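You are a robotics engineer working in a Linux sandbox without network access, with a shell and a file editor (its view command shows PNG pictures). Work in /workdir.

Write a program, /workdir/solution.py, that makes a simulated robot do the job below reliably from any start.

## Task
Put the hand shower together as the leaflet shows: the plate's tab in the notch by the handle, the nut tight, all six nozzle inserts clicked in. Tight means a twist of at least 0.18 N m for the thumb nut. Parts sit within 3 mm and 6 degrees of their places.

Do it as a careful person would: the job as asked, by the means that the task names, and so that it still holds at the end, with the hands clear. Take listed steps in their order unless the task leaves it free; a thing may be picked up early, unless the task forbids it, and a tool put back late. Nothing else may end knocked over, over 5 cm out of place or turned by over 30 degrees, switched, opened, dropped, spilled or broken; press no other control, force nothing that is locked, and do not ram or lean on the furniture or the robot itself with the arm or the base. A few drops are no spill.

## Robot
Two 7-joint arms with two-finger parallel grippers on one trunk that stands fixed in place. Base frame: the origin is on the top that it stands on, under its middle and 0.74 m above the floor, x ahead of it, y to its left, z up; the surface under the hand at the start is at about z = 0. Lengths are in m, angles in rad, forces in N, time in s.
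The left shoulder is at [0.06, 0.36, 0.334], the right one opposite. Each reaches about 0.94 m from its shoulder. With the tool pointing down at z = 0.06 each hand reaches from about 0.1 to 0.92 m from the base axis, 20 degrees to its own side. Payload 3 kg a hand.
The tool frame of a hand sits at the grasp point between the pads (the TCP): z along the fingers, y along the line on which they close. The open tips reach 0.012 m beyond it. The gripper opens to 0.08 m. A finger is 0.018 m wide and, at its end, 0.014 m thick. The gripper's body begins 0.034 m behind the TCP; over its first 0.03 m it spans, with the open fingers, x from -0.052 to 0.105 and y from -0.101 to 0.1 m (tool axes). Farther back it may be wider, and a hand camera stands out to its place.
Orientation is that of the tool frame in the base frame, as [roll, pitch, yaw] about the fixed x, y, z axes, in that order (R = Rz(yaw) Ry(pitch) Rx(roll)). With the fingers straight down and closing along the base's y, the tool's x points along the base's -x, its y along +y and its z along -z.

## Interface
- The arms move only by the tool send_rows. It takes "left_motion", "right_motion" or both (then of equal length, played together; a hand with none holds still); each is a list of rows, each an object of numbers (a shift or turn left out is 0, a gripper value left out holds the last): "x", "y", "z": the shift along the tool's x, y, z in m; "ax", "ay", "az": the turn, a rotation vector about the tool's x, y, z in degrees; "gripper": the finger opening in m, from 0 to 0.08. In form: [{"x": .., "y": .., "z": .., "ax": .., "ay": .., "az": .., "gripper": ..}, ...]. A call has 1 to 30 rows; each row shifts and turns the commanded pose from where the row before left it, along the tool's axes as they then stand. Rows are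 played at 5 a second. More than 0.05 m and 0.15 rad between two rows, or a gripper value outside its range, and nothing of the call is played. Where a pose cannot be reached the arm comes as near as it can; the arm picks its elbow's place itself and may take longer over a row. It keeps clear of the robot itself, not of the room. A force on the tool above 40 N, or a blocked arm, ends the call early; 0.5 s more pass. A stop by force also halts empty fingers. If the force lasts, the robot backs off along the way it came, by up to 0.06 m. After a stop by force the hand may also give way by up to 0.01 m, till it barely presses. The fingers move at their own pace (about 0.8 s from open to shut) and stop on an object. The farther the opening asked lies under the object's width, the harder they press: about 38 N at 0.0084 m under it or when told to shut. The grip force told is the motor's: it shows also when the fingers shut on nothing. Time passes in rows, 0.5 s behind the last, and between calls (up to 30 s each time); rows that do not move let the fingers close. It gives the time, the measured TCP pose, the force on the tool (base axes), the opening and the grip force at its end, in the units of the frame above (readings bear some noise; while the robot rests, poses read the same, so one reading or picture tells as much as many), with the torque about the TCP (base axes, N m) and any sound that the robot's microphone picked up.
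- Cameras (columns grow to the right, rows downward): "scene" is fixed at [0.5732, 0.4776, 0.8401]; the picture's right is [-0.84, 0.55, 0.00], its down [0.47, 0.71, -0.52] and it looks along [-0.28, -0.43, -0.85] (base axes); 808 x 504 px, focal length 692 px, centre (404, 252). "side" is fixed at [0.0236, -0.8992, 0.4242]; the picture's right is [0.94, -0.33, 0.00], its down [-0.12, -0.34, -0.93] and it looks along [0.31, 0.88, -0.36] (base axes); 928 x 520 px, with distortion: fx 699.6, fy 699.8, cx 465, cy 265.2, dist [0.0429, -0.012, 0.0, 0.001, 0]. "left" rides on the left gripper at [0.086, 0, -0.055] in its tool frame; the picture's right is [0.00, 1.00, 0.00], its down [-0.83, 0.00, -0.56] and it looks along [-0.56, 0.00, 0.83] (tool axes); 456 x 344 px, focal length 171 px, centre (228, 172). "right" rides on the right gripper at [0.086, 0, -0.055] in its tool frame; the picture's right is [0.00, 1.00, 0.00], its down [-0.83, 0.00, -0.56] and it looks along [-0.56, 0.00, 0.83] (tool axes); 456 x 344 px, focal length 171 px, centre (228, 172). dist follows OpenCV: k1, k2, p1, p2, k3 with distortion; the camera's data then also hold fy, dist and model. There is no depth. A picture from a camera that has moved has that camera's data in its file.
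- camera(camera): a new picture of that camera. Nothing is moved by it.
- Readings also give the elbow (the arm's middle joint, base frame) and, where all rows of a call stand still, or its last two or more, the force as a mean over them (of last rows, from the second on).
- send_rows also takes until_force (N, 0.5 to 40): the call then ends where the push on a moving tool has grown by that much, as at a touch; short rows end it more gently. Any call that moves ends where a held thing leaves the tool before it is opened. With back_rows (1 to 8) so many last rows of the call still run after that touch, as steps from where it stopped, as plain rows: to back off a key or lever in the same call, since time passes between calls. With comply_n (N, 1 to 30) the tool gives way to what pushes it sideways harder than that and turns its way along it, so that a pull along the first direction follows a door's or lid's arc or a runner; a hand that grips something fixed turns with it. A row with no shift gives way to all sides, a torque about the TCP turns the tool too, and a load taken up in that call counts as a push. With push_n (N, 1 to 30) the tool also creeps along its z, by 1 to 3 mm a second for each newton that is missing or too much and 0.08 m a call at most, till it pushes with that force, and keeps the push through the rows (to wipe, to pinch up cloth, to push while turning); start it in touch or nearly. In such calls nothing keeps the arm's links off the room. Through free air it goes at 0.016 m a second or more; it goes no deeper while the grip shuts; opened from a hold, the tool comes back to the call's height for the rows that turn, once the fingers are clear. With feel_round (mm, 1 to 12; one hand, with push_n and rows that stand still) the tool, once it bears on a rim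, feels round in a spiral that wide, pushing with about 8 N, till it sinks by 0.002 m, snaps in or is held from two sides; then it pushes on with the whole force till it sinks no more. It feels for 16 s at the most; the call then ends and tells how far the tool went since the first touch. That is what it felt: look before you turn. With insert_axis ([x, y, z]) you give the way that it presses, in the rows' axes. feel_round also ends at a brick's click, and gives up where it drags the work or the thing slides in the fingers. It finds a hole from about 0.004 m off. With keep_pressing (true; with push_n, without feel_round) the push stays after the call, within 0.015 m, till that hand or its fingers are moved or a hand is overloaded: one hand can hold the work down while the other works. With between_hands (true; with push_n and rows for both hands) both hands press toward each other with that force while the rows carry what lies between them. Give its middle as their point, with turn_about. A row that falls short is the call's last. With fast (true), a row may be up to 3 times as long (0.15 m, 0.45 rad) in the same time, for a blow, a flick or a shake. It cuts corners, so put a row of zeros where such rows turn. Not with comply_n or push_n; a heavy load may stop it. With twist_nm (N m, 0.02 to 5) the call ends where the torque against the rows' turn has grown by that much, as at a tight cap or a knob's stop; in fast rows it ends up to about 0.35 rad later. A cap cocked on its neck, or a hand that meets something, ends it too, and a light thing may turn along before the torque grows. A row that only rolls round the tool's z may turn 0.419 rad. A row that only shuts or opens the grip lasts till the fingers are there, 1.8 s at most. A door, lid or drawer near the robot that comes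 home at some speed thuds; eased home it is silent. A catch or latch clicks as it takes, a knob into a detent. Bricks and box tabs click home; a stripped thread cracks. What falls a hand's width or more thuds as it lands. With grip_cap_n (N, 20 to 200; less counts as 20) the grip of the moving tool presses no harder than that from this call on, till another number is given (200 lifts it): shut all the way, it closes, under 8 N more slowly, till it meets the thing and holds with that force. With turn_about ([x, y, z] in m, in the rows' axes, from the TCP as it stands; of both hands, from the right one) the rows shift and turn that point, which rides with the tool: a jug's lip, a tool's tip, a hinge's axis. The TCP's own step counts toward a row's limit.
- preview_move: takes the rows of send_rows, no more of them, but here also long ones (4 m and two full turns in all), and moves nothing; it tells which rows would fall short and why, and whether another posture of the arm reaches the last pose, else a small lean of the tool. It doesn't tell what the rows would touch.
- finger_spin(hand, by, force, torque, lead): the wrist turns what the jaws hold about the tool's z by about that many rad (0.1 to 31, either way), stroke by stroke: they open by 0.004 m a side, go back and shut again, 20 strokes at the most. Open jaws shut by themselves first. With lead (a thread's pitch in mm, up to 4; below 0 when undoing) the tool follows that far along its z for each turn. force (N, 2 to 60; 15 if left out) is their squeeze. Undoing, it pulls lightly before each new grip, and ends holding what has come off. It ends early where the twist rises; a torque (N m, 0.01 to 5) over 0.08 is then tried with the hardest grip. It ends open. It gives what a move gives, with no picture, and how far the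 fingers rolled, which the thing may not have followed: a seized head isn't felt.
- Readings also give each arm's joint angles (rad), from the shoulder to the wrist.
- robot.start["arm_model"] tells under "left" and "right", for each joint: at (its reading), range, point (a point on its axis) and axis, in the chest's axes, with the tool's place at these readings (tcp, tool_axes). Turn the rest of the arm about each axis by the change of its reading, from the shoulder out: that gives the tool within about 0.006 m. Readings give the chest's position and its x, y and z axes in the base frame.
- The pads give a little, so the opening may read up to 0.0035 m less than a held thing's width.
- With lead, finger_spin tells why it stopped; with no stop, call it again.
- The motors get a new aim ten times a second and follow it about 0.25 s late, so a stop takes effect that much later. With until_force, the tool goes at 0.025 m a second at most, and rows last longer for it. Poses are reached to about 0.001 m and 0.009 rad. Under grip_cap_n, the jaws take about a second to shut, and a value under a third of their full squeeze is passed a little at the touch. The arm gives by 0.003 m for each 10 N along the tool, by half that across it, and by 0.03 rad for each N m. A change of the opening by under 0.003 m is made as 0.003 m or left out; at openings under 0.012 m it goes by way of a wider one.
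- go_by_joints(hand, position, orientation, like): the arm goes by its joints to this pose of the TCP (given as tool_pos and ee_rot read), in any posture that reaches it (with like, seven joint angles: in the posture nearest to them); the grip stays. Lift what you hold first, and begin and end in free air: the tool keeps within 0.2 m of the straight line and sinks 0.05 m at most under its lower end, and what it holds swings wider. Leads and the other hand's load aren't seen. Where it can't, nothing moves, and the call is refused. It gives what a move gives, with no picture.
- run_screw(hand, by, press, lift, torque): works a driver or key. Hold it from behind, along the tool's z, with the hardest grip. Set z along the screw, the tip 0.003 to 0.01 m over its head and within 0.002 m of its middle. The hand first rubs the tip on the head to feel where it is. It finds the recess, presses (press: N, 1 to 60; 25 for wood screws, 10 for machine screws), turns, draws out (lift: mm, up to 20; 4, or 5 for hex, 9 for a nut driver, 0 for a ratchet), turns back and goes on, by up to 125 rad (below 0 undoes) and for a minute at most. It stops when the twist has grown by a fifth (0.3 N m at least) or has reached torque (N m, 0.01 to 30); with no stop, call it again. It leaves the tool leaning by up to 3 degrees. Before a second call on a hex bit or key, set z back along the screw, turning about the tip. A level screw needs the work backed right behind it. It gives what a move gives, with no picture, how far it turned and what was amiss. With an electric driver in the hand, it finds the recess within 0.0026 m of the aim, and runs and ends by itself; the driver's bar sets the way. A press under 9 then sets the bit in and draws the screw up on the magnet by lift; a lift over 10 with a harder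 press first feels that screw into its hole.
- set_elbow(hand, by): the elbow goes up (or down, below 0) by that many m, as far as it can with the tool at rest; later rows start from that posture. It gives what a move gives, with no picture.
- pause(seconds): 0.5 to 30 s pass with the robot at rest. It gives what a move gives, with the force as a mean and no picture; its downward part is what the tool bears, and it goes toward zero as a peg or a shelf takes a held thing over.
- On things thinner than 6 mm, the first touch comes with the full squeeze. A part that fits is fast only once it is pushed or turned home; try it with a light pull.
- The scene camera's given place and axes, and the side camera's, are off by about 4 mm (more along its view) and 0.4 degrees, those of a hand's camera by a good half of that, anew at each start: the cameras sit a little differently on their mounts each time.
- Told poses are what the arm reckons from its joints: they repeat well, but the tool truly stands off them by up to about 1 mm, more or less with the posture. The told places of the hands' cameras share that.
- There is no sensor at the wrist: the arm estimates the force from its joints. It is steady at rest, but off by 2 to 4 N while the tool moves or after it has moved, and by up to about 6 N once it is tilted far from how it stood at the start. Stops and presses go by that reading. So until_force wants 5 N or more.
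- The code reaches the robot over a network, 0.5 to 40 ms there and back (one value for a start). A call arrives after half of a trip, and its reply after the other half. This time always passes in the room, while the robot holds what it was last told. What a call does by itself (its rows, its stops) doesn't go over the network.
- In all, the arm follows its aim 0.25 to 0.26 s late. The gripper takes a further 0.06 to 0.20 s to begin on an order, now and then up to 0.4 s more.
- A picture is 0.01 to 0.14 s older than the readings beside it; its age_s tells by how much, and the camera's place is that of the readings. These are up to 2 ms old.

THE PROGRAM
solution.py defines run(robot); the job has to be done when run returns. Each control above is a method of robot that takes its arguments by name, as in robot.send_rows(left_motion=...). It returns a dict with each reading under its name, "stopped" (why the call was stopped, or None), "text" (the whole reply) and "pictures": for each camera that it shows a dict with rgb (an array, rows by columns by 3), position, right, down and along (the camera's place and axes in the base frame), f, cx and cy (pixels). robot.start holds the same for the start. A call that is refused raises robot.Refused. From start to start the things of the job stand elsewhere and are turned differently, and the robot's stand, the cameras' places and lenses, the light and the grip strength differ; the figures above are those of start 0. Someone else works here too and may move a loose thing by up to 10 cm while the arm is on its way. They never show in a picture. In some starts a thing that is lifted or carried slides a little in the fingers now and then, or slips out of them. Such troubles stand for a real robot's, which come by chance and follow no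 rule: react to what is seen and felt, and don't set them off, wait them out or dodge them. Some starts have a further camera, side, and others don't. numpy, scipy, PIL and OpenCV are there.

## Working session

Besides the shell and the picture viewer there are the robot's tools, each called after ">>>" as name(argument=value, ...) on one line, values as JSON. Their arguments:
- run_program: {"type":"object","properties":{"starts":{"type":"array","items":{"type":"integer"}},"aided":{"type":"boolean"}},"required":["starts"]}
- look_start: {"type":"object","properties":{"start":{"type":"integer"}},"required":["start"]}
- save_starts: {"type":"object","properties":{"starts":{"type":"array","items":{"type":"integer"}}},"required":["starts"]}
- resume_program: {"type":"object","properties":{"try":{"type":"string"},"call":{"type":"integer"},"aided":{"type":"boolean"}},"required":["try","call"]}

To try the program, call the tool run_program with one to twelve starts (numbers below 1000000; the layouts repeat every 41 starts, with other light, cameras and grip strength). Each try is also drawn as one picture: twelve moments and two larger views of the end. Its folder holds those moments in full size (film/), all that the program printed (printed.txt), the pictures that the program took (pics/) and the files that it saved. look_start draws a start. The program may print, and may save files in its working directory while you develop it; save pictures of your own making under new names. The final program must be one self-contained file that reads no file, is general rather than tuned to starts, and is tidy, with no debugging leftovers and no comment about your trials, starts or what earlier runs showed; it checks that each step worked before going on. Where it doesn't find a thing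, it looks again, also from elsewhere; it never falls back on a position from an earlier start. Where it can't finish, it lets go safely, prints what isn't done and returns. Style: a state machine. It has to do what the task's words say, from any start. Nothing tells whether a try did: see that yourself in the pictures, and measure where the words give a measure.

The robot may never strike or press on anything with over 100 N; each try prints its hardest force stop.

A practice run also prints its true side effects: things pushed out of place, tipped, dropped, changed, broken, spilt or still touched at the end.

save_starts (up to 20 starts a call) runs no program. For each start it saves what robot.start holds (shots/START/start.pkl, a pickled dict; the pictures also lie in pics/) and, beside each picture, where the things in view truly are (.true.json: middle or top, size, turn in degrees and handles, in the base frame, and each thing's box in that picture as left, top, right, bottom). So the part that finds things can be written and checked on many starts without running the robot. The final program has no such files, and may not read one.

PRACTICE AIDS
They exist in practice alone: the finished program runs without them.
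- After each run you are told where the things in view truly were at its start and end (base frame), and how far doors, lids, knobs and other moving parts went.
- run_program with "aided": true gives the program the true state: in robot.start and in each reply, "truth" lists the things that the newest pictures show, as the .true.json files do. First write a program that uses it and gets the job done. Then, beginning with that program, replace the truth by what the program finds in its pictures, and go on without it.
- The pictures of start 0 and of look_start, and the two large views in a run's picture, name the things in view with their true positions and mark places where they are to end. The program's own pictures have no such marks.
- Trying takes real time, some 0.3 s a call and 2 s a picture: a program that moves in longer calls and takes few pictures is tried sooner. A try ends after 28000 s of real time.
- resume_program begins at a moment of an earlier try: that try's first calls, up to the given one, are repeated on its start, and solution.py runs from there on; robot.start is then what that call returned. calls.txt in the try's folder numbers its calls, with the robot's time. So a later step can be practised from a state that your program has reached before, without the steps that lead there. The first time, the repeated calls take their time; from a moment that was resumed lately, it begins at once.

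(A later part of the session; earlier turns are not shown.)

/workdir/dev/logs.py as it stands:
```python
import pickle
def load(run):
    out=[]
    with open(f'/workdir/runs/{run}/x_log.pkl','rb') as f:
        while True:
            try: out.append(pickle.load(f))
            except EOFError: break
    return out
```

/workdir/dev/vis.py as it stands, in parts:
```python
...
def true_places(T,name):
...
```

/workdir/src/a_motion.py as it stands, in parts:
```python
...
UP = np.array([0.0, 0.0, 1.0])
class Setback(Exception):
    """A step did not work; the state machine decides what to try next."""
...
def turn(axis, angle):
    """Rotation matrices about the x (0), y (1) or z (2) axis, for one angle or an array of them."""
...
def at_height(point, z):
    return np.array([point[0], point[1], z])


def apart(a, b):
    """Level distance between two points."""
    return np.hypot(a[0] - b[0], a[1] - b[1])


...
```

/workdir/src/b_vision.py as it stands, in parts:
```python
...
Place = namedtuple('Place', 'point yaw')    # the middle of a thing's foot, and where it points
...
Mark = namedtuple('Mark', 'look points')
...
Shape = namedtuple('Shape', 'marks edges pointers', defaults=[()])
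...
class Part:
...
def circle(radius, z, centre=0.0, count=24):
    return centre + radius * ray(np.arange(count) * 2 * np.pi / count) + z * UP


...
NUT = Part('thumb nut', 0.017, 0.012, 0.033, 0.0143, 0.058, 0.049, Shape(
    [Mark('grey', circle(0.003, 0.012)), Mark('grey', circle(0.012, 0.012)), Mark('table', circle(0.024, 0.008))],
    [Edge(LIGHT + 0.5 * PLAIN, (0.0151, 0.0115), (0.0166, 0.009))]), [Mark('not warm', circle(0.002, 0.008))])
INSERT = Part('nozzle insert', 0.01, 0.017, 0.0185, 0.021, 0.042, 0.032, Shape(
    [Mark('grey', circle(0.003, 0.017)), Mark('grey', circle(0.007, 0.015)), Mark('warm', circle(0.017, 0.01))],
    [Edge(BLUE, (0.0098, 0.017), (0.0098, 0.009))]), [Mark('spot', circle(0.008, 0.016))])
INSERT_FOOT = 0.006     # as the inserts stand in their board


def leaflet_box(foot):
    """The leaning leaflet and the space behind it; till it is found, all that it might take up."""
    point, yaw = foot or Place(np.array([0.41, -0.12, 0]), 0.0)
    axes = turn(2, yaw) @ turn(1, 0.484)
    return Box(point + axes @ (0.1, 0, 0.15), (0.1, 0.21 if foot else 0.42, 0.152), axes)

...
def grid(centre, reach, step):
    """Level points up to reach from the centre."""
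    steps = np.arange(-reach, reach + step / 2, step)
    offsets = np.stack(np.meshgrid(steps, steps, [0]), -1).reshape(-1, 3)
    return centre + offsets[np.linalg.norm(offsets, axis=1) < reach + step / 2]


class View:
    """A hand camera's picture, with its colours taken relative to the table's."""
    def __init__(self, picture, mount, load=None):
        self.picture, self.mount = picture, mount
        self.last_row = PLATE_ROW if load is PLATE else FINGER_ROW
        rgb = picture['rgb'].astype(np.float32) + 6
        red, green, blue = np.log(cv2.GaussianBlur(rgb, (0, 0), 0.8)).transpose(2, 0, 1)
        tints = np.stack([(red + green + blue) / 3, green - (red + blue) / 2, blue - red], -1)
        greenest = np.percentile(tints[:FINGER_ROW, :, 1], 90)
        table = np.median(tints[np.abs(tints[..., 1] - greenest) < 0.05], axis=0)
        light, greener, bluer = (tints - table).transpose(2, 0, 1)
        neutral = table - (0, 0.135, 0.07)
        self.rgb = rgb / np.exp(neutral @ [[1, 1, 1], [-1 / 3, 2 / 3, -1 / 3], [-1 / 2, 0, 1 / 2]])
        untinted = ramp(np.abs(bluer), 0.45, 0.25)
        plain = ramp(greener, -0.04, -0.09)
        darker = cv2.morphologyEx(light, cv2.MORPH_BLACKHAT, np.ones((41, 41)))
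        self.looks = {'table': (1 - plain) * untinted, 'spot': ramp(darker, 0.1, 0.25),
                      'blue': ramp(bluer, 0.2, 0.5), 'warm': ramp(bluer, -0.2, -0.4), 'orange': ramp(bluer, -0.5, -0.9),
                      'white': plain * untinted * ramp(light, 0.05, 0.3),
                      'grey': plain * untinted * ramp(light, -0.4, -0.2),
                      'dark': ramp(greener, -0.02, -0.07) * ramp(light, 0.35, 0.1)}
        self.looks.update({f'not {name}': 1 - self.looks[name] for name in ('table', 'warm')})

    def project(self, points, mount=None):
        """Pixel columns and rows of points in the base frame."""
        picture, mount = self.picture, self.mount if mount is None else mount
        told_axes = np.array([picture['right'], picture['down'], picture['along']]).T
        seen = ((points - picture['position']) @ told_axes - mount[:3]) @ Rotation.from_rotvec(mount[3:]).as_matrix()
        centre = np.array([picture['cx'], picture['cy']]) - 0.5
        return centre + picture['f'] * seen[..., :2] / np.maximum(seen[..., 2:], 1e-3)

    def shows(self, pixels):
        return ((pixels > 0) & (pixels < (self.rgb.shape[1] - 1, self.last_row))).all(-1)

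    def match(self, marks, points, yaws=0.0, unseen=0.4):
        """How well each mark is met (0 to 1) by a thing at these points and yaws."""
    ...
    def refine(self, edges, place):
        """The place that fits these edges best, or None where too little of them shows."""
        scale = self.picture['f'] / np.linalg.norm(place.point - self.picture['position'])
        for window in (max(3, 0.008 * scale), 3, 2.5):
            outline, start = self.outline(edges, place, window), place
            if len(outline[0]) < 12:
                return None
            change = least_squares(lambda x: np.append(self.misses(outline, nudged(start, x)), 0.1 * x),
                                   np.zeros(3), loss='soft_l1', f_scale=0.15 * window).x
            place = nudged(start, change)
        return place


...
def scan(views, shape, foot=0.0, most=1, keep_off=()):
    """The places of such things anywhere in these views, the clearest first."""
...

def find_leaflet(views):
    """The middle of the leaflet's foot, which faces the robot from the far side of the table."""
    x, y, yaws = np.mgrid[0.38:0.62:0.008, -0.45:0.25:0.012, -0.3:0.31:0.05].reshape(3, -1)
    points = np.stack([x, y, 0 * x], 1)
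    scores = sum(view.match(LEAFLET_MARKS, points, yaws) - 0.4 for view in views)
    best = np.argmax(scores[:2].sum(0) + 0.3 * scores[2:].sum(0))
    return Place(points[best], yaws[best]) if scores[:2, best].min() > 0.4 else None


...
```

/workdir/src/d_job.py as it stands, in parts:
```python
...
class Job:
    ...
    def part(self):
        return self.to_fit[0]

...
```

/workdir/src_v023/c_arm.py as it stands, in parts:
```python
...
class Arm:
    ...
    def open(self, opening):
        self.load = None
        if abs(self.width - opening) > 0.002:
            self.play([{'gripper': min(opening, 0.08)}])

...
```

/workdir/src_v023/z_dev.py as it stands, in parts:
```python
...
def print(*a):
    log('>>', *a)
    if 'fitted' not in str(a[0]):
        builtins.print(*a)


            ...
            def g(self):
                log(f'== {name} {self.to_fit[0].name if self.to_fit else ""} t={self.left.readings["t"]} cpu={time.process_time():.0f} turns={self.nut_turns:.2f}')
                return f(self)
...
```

View /workdir/dev/m.png

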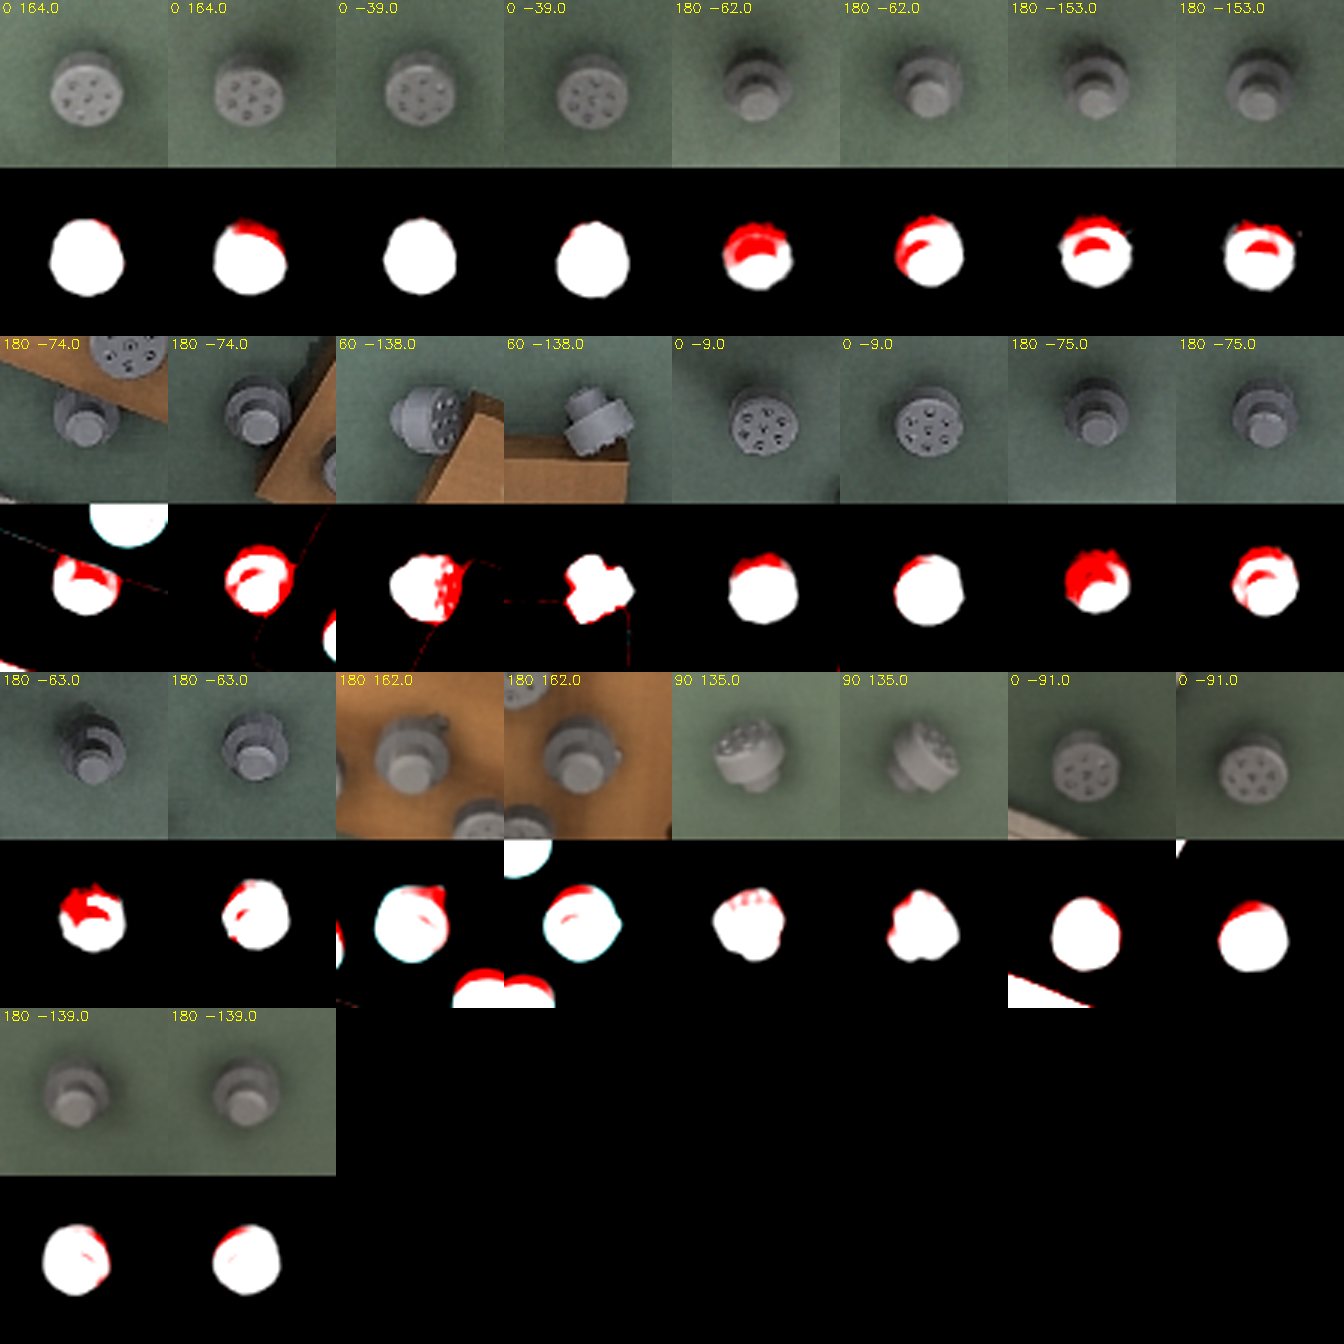

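```bash
cd /workdir && python - <<'EOF'
def sub(path, old, new):
    s = open(path).read()
    assert s.count(old) == 1, (path, old, s.count(old))
    open(path, 'w').write(s.replace(old, new))
p='src/b_vision.py'
sub(p, '''INSERT_FOOT = 0.006     # as the inserts stand in their board
''', '''INSERT_FOOT = 0.006     # as the inserts stand in their board
BOARD_TOP = 0.014
STRAY = Part('stray insert', 0.014, 0.02, 0.0185, 0.013, 0.042, 0.032, Shape(
    [Mark('grey', circle(0.003, 0.012)), Mark('thing', circle(0.007, 0.008)), Mark('ground', circle(0.023, 0.008))], []))
# An insert's rims round the middle of its head; and the tilts at which it rests, with that middle's height.
INSERT_RIMS = np.concatenate([circle(0.0096, 0.004), circle(0.0096, -0.004), circle(0.0056, -0.012)])
RESTS = {0: 0.0125, np.pi / 3: 0.011, np.pi / 2: 0.01, np.pi: 0.0045}
''')
sub(p, '''        self.looks.update({f'not {name}': 1 - self.looks[name] for name in ('table', 'warm')})
''', '''        self.looks.update({f'not {name}': 1 - self.looks[name] for name in ('table', 'warm')})
        self.looks.update(thing=plain * untinted, ground=1 - plain * untinted)
''')
sub(p, '''        scale = self.picture['f'] / np.linalg.norm(place.point - self.picture['position'])
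        for window in (max(3, 0.008 * scale), 3, 2.5):
''', '''        scale = self.picture['f'] / np.linalg.norm(place.point - self.picture['position'])
        for window in (max(3, 0.008 * scale), 3, 2.5) if edges else ():
''')
sub(p, '''def find_leaflet(views):''', '''def how_it_lies(views, near):
    """The place and tilt of a stray insert, on the table or the board, that fit its outline in all views."""
    def fit(tilt, yaw, points):
        marks = [Mark('thing', INSERT_RIMS @ turn(1, -tilt) + RESTS[tilt] * UP), STRAY.shape.marks[-1]]
        scores = np.mean([(0.8, 0.2) @ view.match(marks, points, yaw) for view in views], axis=0)
        return scores.max(), tilt, yaw, points[scores > scores.max() - 0.003].mean(0)

    fits = [fit(tilt, yaw, grid(at_height(near, base), 0.027, 0.003)) for base in (0, BOARD_TOP) for tilt in RESTS
            for yaw in (np.radians(range(0, 360, 10)) if 0 < tilt < np.pi else [0.0])]
    score, tilt, yaw, point = max((fit(tilt, yaw, grid(point, 0.003, 0.0005)) for _, tilt, yaw, point in fits), key=lambda f: f[0])
    print(round(score, 3))
    if score < 0.75:
        raise Setback('no insert lies there')
    return Place(point, yaw), tilt


def find_leaflet(views):''')
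EOF
cat > dev/f2.py <<'EOF'
from vis import *
import itertools
for run in sys.argv[1:]:
    L=logs.load(run);G={}
    for e in L:
        if e['stack'][0]!='run': continue
        v=View(e['pic'],np.zeros(6))
        c=[(np.linalg.norm(v.project(np.array(t['centre']))-(228,150)),t) for t in e['truth'] if t['name']=='nozzle insert']
        t=min(c,key=lambda x:x[0])[1]
        G.setdefault(tuple(t['centre']),[t,[]])[1].append(v)
    for t,V in G.values():
        t0=time.time()
        try:
            pl,tilt=how_it_lies(V,np.array(t['centre'])+(.008,-.005,0))
            print('   ',t['centre'],t['tilt'],t['yaw'],'->',round(np.degrees(tilt)),round(np.degrees(pl.yaw)),pl.point[2].round(3),(pl.point-t['centre'])[:2]*1e3,len(V),round(time.time()-t0,1))
        except Setback as e: print(t,e)
    V=[View(e['pic'],np.zeros(6)) for e in L if e['stack'][0]=='survey' and e['hand']=='right']
    T=np.array([g[0]['centre'] for g in G.values()])
    for p in scan(V,STRAY.shape,0,14):
        print('scan',p.point[:2],round(np.linalg.norm((T-p.point)[:,:2],axis=1).min()*1e3),end='; ')
    print()
EOF
cd dev && python f2.py 027_start9 027_start10 027_start6
```

```text
0.865
    [0.349, -0.374, 0.015] 0 -78.0 -> 180 0 0.014 [ 0.  -0.5] 2 1.3
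0.895
    [0.338, -0.588, 0.009] 0 164.0 -> 0 0 0.0 [-1.  0.] 2 1.3
0.915
    [0.421, -0.2, 0.009] 0 -39.0 -> 0 0 0.0 [-1.    0.25] 2 1.3
0.872
    [0.401, -0.375, 0.015] 0 -88.0 -> 180 0 0.014 [-1.  -0.5] 2 1.3
0.852
    [0.27, -0.525, 0.009] 180 -62.0 -> 180 0 0.0 [-1.5  0. ] 2 1.3
0.885
    [0.381, -0.247, 0.009] 180 -153.0 -> 180 0 0.0 [ 0. -1.] 2 1.2
scan [ 0.38 -0.25] 2; scan [ 0.42 -0.2 ] 2; scan [ 0.34 -0.59] 1; scan [ 0.27 -0.53] 2; scan [ 0.13 -0.51] 141; scan [ 0.41 -0.36] 12; scan [ 0.35 -0.36] 11; scan [ 0.21 -0.39] 145; scan [ 0.21 -0.35] 140; scan [ 0.51 -0.37] 107; scan [0.5  0.04] 249; scan [0.4  0.02] 222; scan [0.35 0.02] 232; scan [ 0.22 -0.29] 149; 
0.762
    [0.431, -0.423, 0.009] 180 -74.0 -> 180 0 0.0 [-1.25 -1.  ] 2 1.3
0.833
    [0.34, -0.574, 0.009] 60 -138.0 -> 90 120 0.0 [-4.5  4.5] 2 1.2
0.842
    [0.42, -0.199, 0.009] 0 -9.0 -> 180 0 0.0 [-1. -1.] 2 1.3
0.811
    [0.4, -0.424, 0.015] 0 -98.0 -> 90 170 0.0 [-4.   3.5] 2 1.3
0.774
    [0.266, -0.53, 0.009] 180 -75.0 -> 60 310 0.0 [ 3.  -6.5] 2 1.3
0.758
    [0.382, -0.235, 0.009] 180 -63.0 -> 180 0 0.0 [-1.5 -2. ] 2 1.3
scan [ 0.38 -0.24] 2; scan [ 0.42 -0.2 ] 2; scan [ 0.27 -0.53] 2; scan [ 0.21 -0.48] 71; scan [ 0.34 -0.57] 3; scan [ 0.4  -0.42] 3; scan [ 0.43 -0.42] 2; scan [ 0.17 -0.4 ] 164; scan [0.36 0.05] 255; scan [0.39 0.05] 250; scan [ 0.47 -0.46] 56; scan [ 0.19 -0.35] 195; scan [ 0.51 -0.05] 172; scan [ 0.18 -0.37] 179; 
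0.815
    [0.383, -0.406, 0.023] 180 162.0 -> 60 220 0.014 [-1.  -3.5] 2 1.3
0.828
    [0.324, -0.598, 0.01] 90 135.0 -> 60 120 0.0 [0. 4.] 2 1.2
0.876
    [0.42, -0.2, 0.009] 0 -91.0 -> 90 170 0.0 [ 37.33 -14.33] 2 1.2
0.794
    [0.401, -0.375, 0.015] 0 -97.0 -> 0 0 0.014 [ 1.  -1.5] 2 1.3
0.794
    [0.401, -0.43, 0.015] 0 -90.0 -> 0 0 0.014 [ 1.5 -1.5] 2 1.2
0.821
    [0.381, -0.247, 0.009] 180 -139.0 -> 180 0 0.0 [ 1.5 -1.5] 2 1.2
scan [ 0.38 -0.25] 1; scan [ 0.42 -0.2 ] 4; scan [ 0.21 -0.43] 172; scan [ 0.33 -0.59] 4; scan [ 0.41 -0.42] 13; scan [ 0.39 -0.39] 17; scan [ 0.41 -0.36] 17; scan [ 0.2  -0.36] 188; scan [ 0.2  -0.28] 182; scan [ 0.46 -0.24] 55; scan [0.49 0.17] 373; scan [-0.    0.06] 487; scan [ 0.19 -0.34] 203; scan [ 0.07 -0.45] 290; 
```

```bash
cd /workdir && cat > dev/f3.py <<'EOF'
from vis import *
for run in sys.argv[1:]:
    L=logs.load(run)
    E=[e for e in L if e['stack'][:2]==['survey','fetch_nut']]
    V=[View(e['pic'],e['mount']) for e in E]
    for name,part,foot,most in(('nozzle insert',INSERT,.006,6),('thumb nut',NUT,0,1)):
        T={}
        for e in E:
            for p in true_places(e['truth'],name): T[tuple(p.point[:2].round(3))]=p
        F=scan(V,part.shape,foot,most)
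        print(run,name,len(T),[round(min([apart(p.point,f.point) for f in F],default=1)*1e3,1) for p in T.values()])
        if len(F)<len(T) or max(min(apart(p.point,f.point) for f in F) for p in T.values())>.004:
            for p in T.values():
                print('   ',p.point[:2],[(v.project(p.point).round().astype(int).tolist(),v.match(part.shape.marks,p.point,0.).round(2).tolist()) for v in V if v.shows(v.project(p.point))])
EOF
cd dev && python f3.py 024_start2 024_start22 024_start4 024_start5 024_start6 024_start8 024_start9 024_start10 2>&1 | cut -c1-260; grep -A9 "== fetch_nut" ../runs/024_start2/x_dev.txt | cut -c1-100
```

```text
024_start2 nozzle insert 6 [np.float64(54.4), np.float64(0.8), np.float64(0.6), np.float64(55.0), np.float64(0.3), np.float64(0.5)]
    [ 0.35 -0.33] [([201, 207], [0.4000000059604645, 0.4000000059604645, 0.5799999833106995])]
    [ 0.35 -0.38] [([198, 189], [1.0, 1.0, 1.0])]
    [ 0.35 -0.43] [([195, 166], [1.0, 1.0, 1.0])]
    [ 0.4  -0.33] [([178, 208], [0.4000000059604645, 0.4000000059604645, 0.5799999833106995])]
    [ 0.4  -0.38] [([173, 189], [1.0, 1.0, 0.9700000286102295])]
    [ 0.4  -0.43] [([168, 166], [1.0, 1.0, 1.0])]
024_start2 thumb nut 1 [np.float64(1.6)]
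024_start22 nozzle insert 6 [np.float64(53.9), np.float64(1.2), np.float64(0.8), np.float64(53.8), np.float64(1.3), np.float64(1.0)]
    [ 0.35 -0.33] []
    [ 0.35 -0.38] [([199, 191], [1.0, 1.0, 0.9800000190734863])]
    [ 0.35 -0.43] [([196, 168], [1.0, 1.0, 1.0])]
    [ 0.4  -0.33] []
    [ 0.4  -0.38] [([174, 191], [1.0, 0.9900000095367432, 0.9700000286102295])]
    [ 0.4  -0.43] [([169, 168], [1.0, 1.0, 0.9900000095367432])]
024_start22 thumb nut 1 [np.float64(0.5)]
024_start4 nozzle insert 6 [np.float64(1.8), np.float64(1.6), np.float64(1.2), np.float64(2.0), np.float64(1.7), np.float64(1.6)]
024_start4 thumb nut 1 [np.float64(2.3)]
024_start5 nozzle insert 6 [np.float64(1.2), np.float64(1.4), np.float64(1.4), np.float64(1.4), np.float64(1.3), np.float64(1.2)]
024_start5 thumb nut 1 [np.float64(1.8)]
024_start6 nozzle insert 6 [np.float64(1.6), np.float64(1.5), np.float64(1.4), np.float64(1.8), np.float64(1.6), np.float64(1.6)]
024_start6 thumb nut 1 [np.float64(1.2)]
024_start8 nozzle insert 6 [np.float64(0.9), np.float64(0.9), np.float64(0.8), np.float64(0.7), np.float64(0.7), np.float64(0.6)]
024_start8 thumb nut 1 [np.float64(0.7)]
024_start9 nozzle insert 6 [np.float64(1.9), np.float64(1.7), np.float64(1.5), np.float64(2.1), np.float64(1.8), np.float64(1.5)]
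024_start9 thumb nut 1 [np.float64(1.2)]
024_start10 nozzle insert 6 [np.float64(1.0), np.float64(0.8), np.float64(0.8), np.float64(1.2), np.float64(1.2), np.float64(1.2)]
024_start10 thumb nut 1 [np.float64(0.4)]
== fetch_nut thumb nut t=192.3 cpu=15 turns=0.00
      look 39 ['survey', 'fetch_nut'] t=193.6
      look 40 ['survey', 'fetch_nut'] t=195.3
      look 41 ['survey', 'fetch_nut'] t=197.0
      look 42 ['survey', 'fetch_nut'] t=200.5
== lift_out thumb nut t=200.5 cpu=18 turns=0.00
      look 43 ['take', 'lift_out'] t=210.6
      note right send_rows {'until_force': 10} 214.5 [ 0.2147 -0.4737  0.0163] [0.8, 1.6, -0.6] w 0.
== set_down thumb nut t=217.0 cpu=19 turns=0.00
      note right send_rows {'until_force': 6} 228.7 [0.4022 0.2111 0.0165] [1.1, 0.1, 1.0] w 0.0325 
```

```bash
cd /workdir/dev && cat > f4.py <<'EOF'
from vis import *
for run in sys.argv[1:]:
    L=logs.load(run);last={}
    for e in L:
        for t in e['truth'] or []:
            if t['name'] in ('nozzle insert','leaflet') or t['centre'][2]>.03 or t['name']==e['load']: continue
            p=np.array(t['centre'])
            if t['name'] in last and apart(p,last[t['name']][0])>.008 and (t['name']!='shower body' or e['left']>7) and abs(p[2]-last[t['name']][0][2])<.003: print(run,t['name'],'look',last[t['name']][1],'->',e['n'],e['stack'][:2],last[t['name']][0],p,t['tilt'])
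            last[t['name']]=p,e['n']
EOF
python f4.py 024_start2 024_start22 024_start4 024_start5 024_start6 024_start8 024_start9 024_start10 | grep -v "'pick'\] .*0\.[34].* 0\.2[01]"; grep -B3 -A12 "== hold_handle" ../runs/024_start5/x_dev.txt | cut -c1-210 | head -24
```

```text
024_start2 flow disc look 29 -> 30 ['find_head', 'calibrate_right'] [ 0.2  -0.14  0.02] [0.3  0.11 0.02] 0
024_start2 rotor look 29 -> 30 ['find_head', 'calibrate_right'] [ 0.2  -0.13  0.03] [0.3  0.11 0.03] 0
024_start2 thumb nut look 43 -> 44 ['find_head', 'hold_handle'] [ 0.21 -0.47  0.01] [0.4  0.21 0.01] 0
024_start22 flow disc look 7 -> 8 ['take', 'pick'] [0.16 0.04 0.01] [0.09 0.08 0.01] 0
024_start22 flow disc look 13 -> 14 ['take', 'pick'] [0.09 0.08 0.01] [0.38 0.25 0.01] 0
024_start22 flow disc look 31 -> 32 ['find_head', 'calibrate_right'] [ 0.2  -0.12  0.02] [0.3  0.11 0.02] 0
024_start22 rotor look 31 -> 32 ['find_head', 'calibrate_right'] [ 0.2  -0.12  0.03] [0.3  0.11 0.03] 0
024_start22 thumb nut look 41 -> 42 ['find_head', 'hold_handle'] [ 0.19 -0.37  0.01] [0.38 0.23 0.01] 0
024_start4 flow disc look 24 -> 25 ['find_head', 'calibrate_right'] [ 0.25 -0.26  0.02] [0.3  0.11 0.02] 0
024_start4 rotor look 24 -> 25 ['find_head', 'calibrate_right'] [ 0.25 -0.26  0.03] [0.3  0.11 0.03] 0
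024_start4 thumb nut look 33 -> 34 ['take', 'lift_out'] [ 0.15 -0.51  0.01] [ 0.1  -0.51  0.01] 0
024_start4 thumb nut look 34 -> 35 ['survey', 'search'] [ 0.1  -0.51  0.01] [ 0.07 -0.51  0.01] 0
024_start4 thumb nut look 39 -> 40 ['find_head', 'hold_handle'] [ 0.07 -0.51  0.01] [0.4  0.21 0.01] 0
024_start5 rotor look 11 -> 12 ['take', 'pick'] [0.11 0.03 0.01] [0.38 0.19 0.01] 0
024_start5 flow disc look 25 -> 26 ['find_head', 'calibrate_right'] [ 0.23 -0.24  0.02] [0.3  0.11 0.02] 0
024_start5 rotor look 25 -> 26 ['find_head', 'calibrate_right'] [ 0.23 -0.24  0.03] [0.3  0.11 0.03] 0
024_start5 thumb nut look 34 -> 35 ['take', 'lift_out'] [ 0.12 -0.49  0.01] [ 0.12 -0.54  0.01] 0
024_start5 thumb nut look 35 -> 36 ['survey', 'search'] [ 0.12 -0.54  0.01] [ 0.12 -0.57  0.01] 0
024_start5 thumb nut look 41 -> 42 ['find_head', 'hold_handle'] [ 0.12 -0.57  0.01] [0.4  0.21 0.01] 0
024_start6 flow disc look 24 -> 25 ['find_head', 'calibrate_right'] [ 0.2  -0.18  0.02] [0.3  0.1  0.02] 0
024_start6 rotor look 24 -> 25 ['find_head', 'calibrate_right'] [ 0.2  -0.18  0.03] [0.3  0.1  0.03] 0
024_start6 thumb nut look 34 -> 35 ['find_head', 'hold_handle'] [ 0.21 -0.43  0.01] [0.4  0.21 0.01] 0
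024_start8 flow disc look 24 -> 25 ['find_head', 'calibrate_right'] [ 0.28 -0.24  0.02] [0.3  0.11 0.02] 0
024_start8 rotor look 24 -> 25 ['find_head', 'calibrate_right'] [ 0.28 -0.24  0.03] [0.3  0.11 0.03] 0
024_start8 thumb nut look 34 -> 35 ['find_head', 'hold_handle'] [ 0.32 -0.49  0.01] [0.4  0.21 0.01] 0
024_start9 flow disc look 25 -> 26 ['find_head', 'calibrate_right'] [ 0.25 -0.21  0.02] [0.3  0.11 0.02] 0
024_start9 rotor look 25 -> 26 ['find_head', 'calibrate_right'] [ 0.25 -0.21  0.03] [0.3  0.11 0.03] 0
024_start9 thumb nut look 35 -> 36 ['find_head', 'hold_handle'] [ 0.13 -0.51  0.01] [0.4  0.21 0.01] 0
024_start10 rotor look 11 -> 12 ['take', 'pick'] [ 0.1  -0.05  0.01] [0.38 0.19 0.01] 0
024_start10 flow disc look 25 -> 26 ['find_head', 'calibrate_right'] [ 0.24 -0.23  0.02] [0.3  0.11 0.02] 0
024_start10 rotor look 25 -> 26 ['find_head', 'calibrate_right'] [ 0.24 -0.23  0.03] [0.3  0.11 0.03] 0
024_start10 thumb nut look 35 -> 36 ['find_head', 'hold_handle'] [ 0.22 -0.48  0.01] [0.4  0.21 0.01] 0
      refused go_by_joints it found no way there; nothing moved right from [-0.73  0.22 -0.84  2.72 -2.6  -0.4   0.01] to [ 0.02 -0.22 -0.15  2.5  -1.84 -0.02 -0.62] [ 0.1066 -0.5808  0.0892] [ 0.565 -0.333  0.
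      note right send_rows {'until_force': 6} 239.3 [0.403  0.2102 0.0153] [-2.2, 3.0, 5.1] w 0.0326 []
== pick thumb nut t=241.5 cpu=21 turns=0.00
== hold_handle thumb nut t=241.5 cpu=21 turns=0.00
      look 42 ['find_head', 'hold_handle'] t=243.3
      refused go_by_joints it found no way there; nothing moved right from [ 1.11  0.26  0.07  2.29 -0.04  0.59 -1.4 ] to [ 1.36  0.01  0.29  2.03  0.42  0.89 -1.9 ] [0.2615 0.1322 0.14  ] [-0.028  0.235  0.373
      refused go_by_joints it found no way there; nothing moved right from [ 1.11  0.26  0.07  2.29 -0.04  0.59 -1.4 ] to [ 1.24  0.13  0.18  2.16  0.19  0.74 -1.66] [0.2615 0.1322 0.14  ] [0.135 0.213 0.25 ] l
      refused go_by_joints it found no way there; nothing moved right from [ 1.12  0.2   0.18  2.22  0.06  0.66 -1.52] to [ 1.24  0.13  0.18  2.16  0.19  0.74 -1.66] [0.2043 0.1787 0.1931] [0.135 0.213 0.25 ] l
      refused go_by_joints it found no way there; nothing moved right from [ 1.13  0.17  0.22  2.19  0.11  0.7  -1.57] to [ 1.24  0.13  0.18  2.16  0.19  0.74 -1.66] [0.1707 0.1981 0.2209] [0.135 0.213 0.25 ] l
      refused go_by_joints it found no way there; nothing moved right from [ 1.14  0.15  0.25  2.18  0.14  0.72 -1.6 ] to [ 1.24  0.13  0.18  2.16  0.19  0.74 -1.66] [0.1533 0.2056 0.2354] [0.135 0.213 0.25 ] l
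      refused go_by_joints it found no way there; nothing moved right from [ 1.14  0.15  0.25  2.18  0.14  0.72 -1.6 ] to [ 1.19  0.14  0.21  2.17  0.16  0.73 -1.63] [0.1533 0.2056 0.2354] [0.144 0.21  0.243] l
      refused go_by_joints it found no way there; nothing moved right from [ 1.14  0.15  0.26  2.17  0.13  0.73 -1.6 ] to [ 1.19  0.14  0.21  2.17  0.16  0.73 -1.63] [0.1485 0.208  0.239 ] [0.144 0.21  0.243] l
      refused go_by_joints it found no way there; nothing moved right from [ 1.14  0.15  0.26  2.17  0.13  0.73 -1.6 ] to [ 0.81  0.03  0.49  1.7  -0.3   0.94 -0.97] [0.1485 0.208  0.239 ] [0.275 0.263 0.529] l
      refused go_by_joints it found no way there; nothing moved right from [ 0.97  0.09  0.38  1.93 -0.08  0.83 -1.29] to [ 0.81  0.03  0.49  1.7  -0.3   0.94 -0.97] [0.2126 0.2562 0.3767] [0.275 0.263 0.529] l
      refused go_by_joints it found no way there; nothing moved right from [ 0.97  0.09  0.38  1.93 -0.08  0.83 -1.29] to [ 0.89  0.06  0.43  1.82 -0.19  0.88 -1.13] [0.2126 0.2562 0.3767] [0.245 0.265 0.451] l
      refused go_by_joints it found no way there; nothing moved right from [ 0.97  0.09  0.38  1.93 -0.08  0.83 -1.29] to [ 0.93  0.08  0.4   1.87 -0.13  0.86 -1.21] [0.2126 0.2562 0.3767] [0.23  0.262 0.413] l
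--
      refused go_by_joints it found no way there; nothing moved right from [ 0.97  0.09  0.37  1.92 -0.09  0.84 -1.27] to [ 0.95  0.09  0.39  1.9  -0.11  0.85 -1.25] [0.2177 0.2579 0.3856] [0.222 0.259 0.395] l
      refused go_by_joints it found no way there; nothing moved right from [ 0.97  0.09  0.37  1.92 -0.09  0.84 -1.27] to [ 0.96  0.09  0.38  1.91 -0.1   0.85 -1.26] [0.2177 0.2579 0.3856] [0.219 0.259 0.39 ] l
>> hold_handle: the right arm finds no way there
== hold_handle thumb nut t=250.0 cpu=25 turns=0.00
      look 43 ['find_head', 'hold_handle'] t=254.5
      note right send_rows {'until_force': 10} 264.5 [ 0.274  -0.0527  0.021 ] [-4.5, 2.8, 3.3] w 0.0546 []
== pick thumb nut t=265.6 cpu=25 turns=0.00
```

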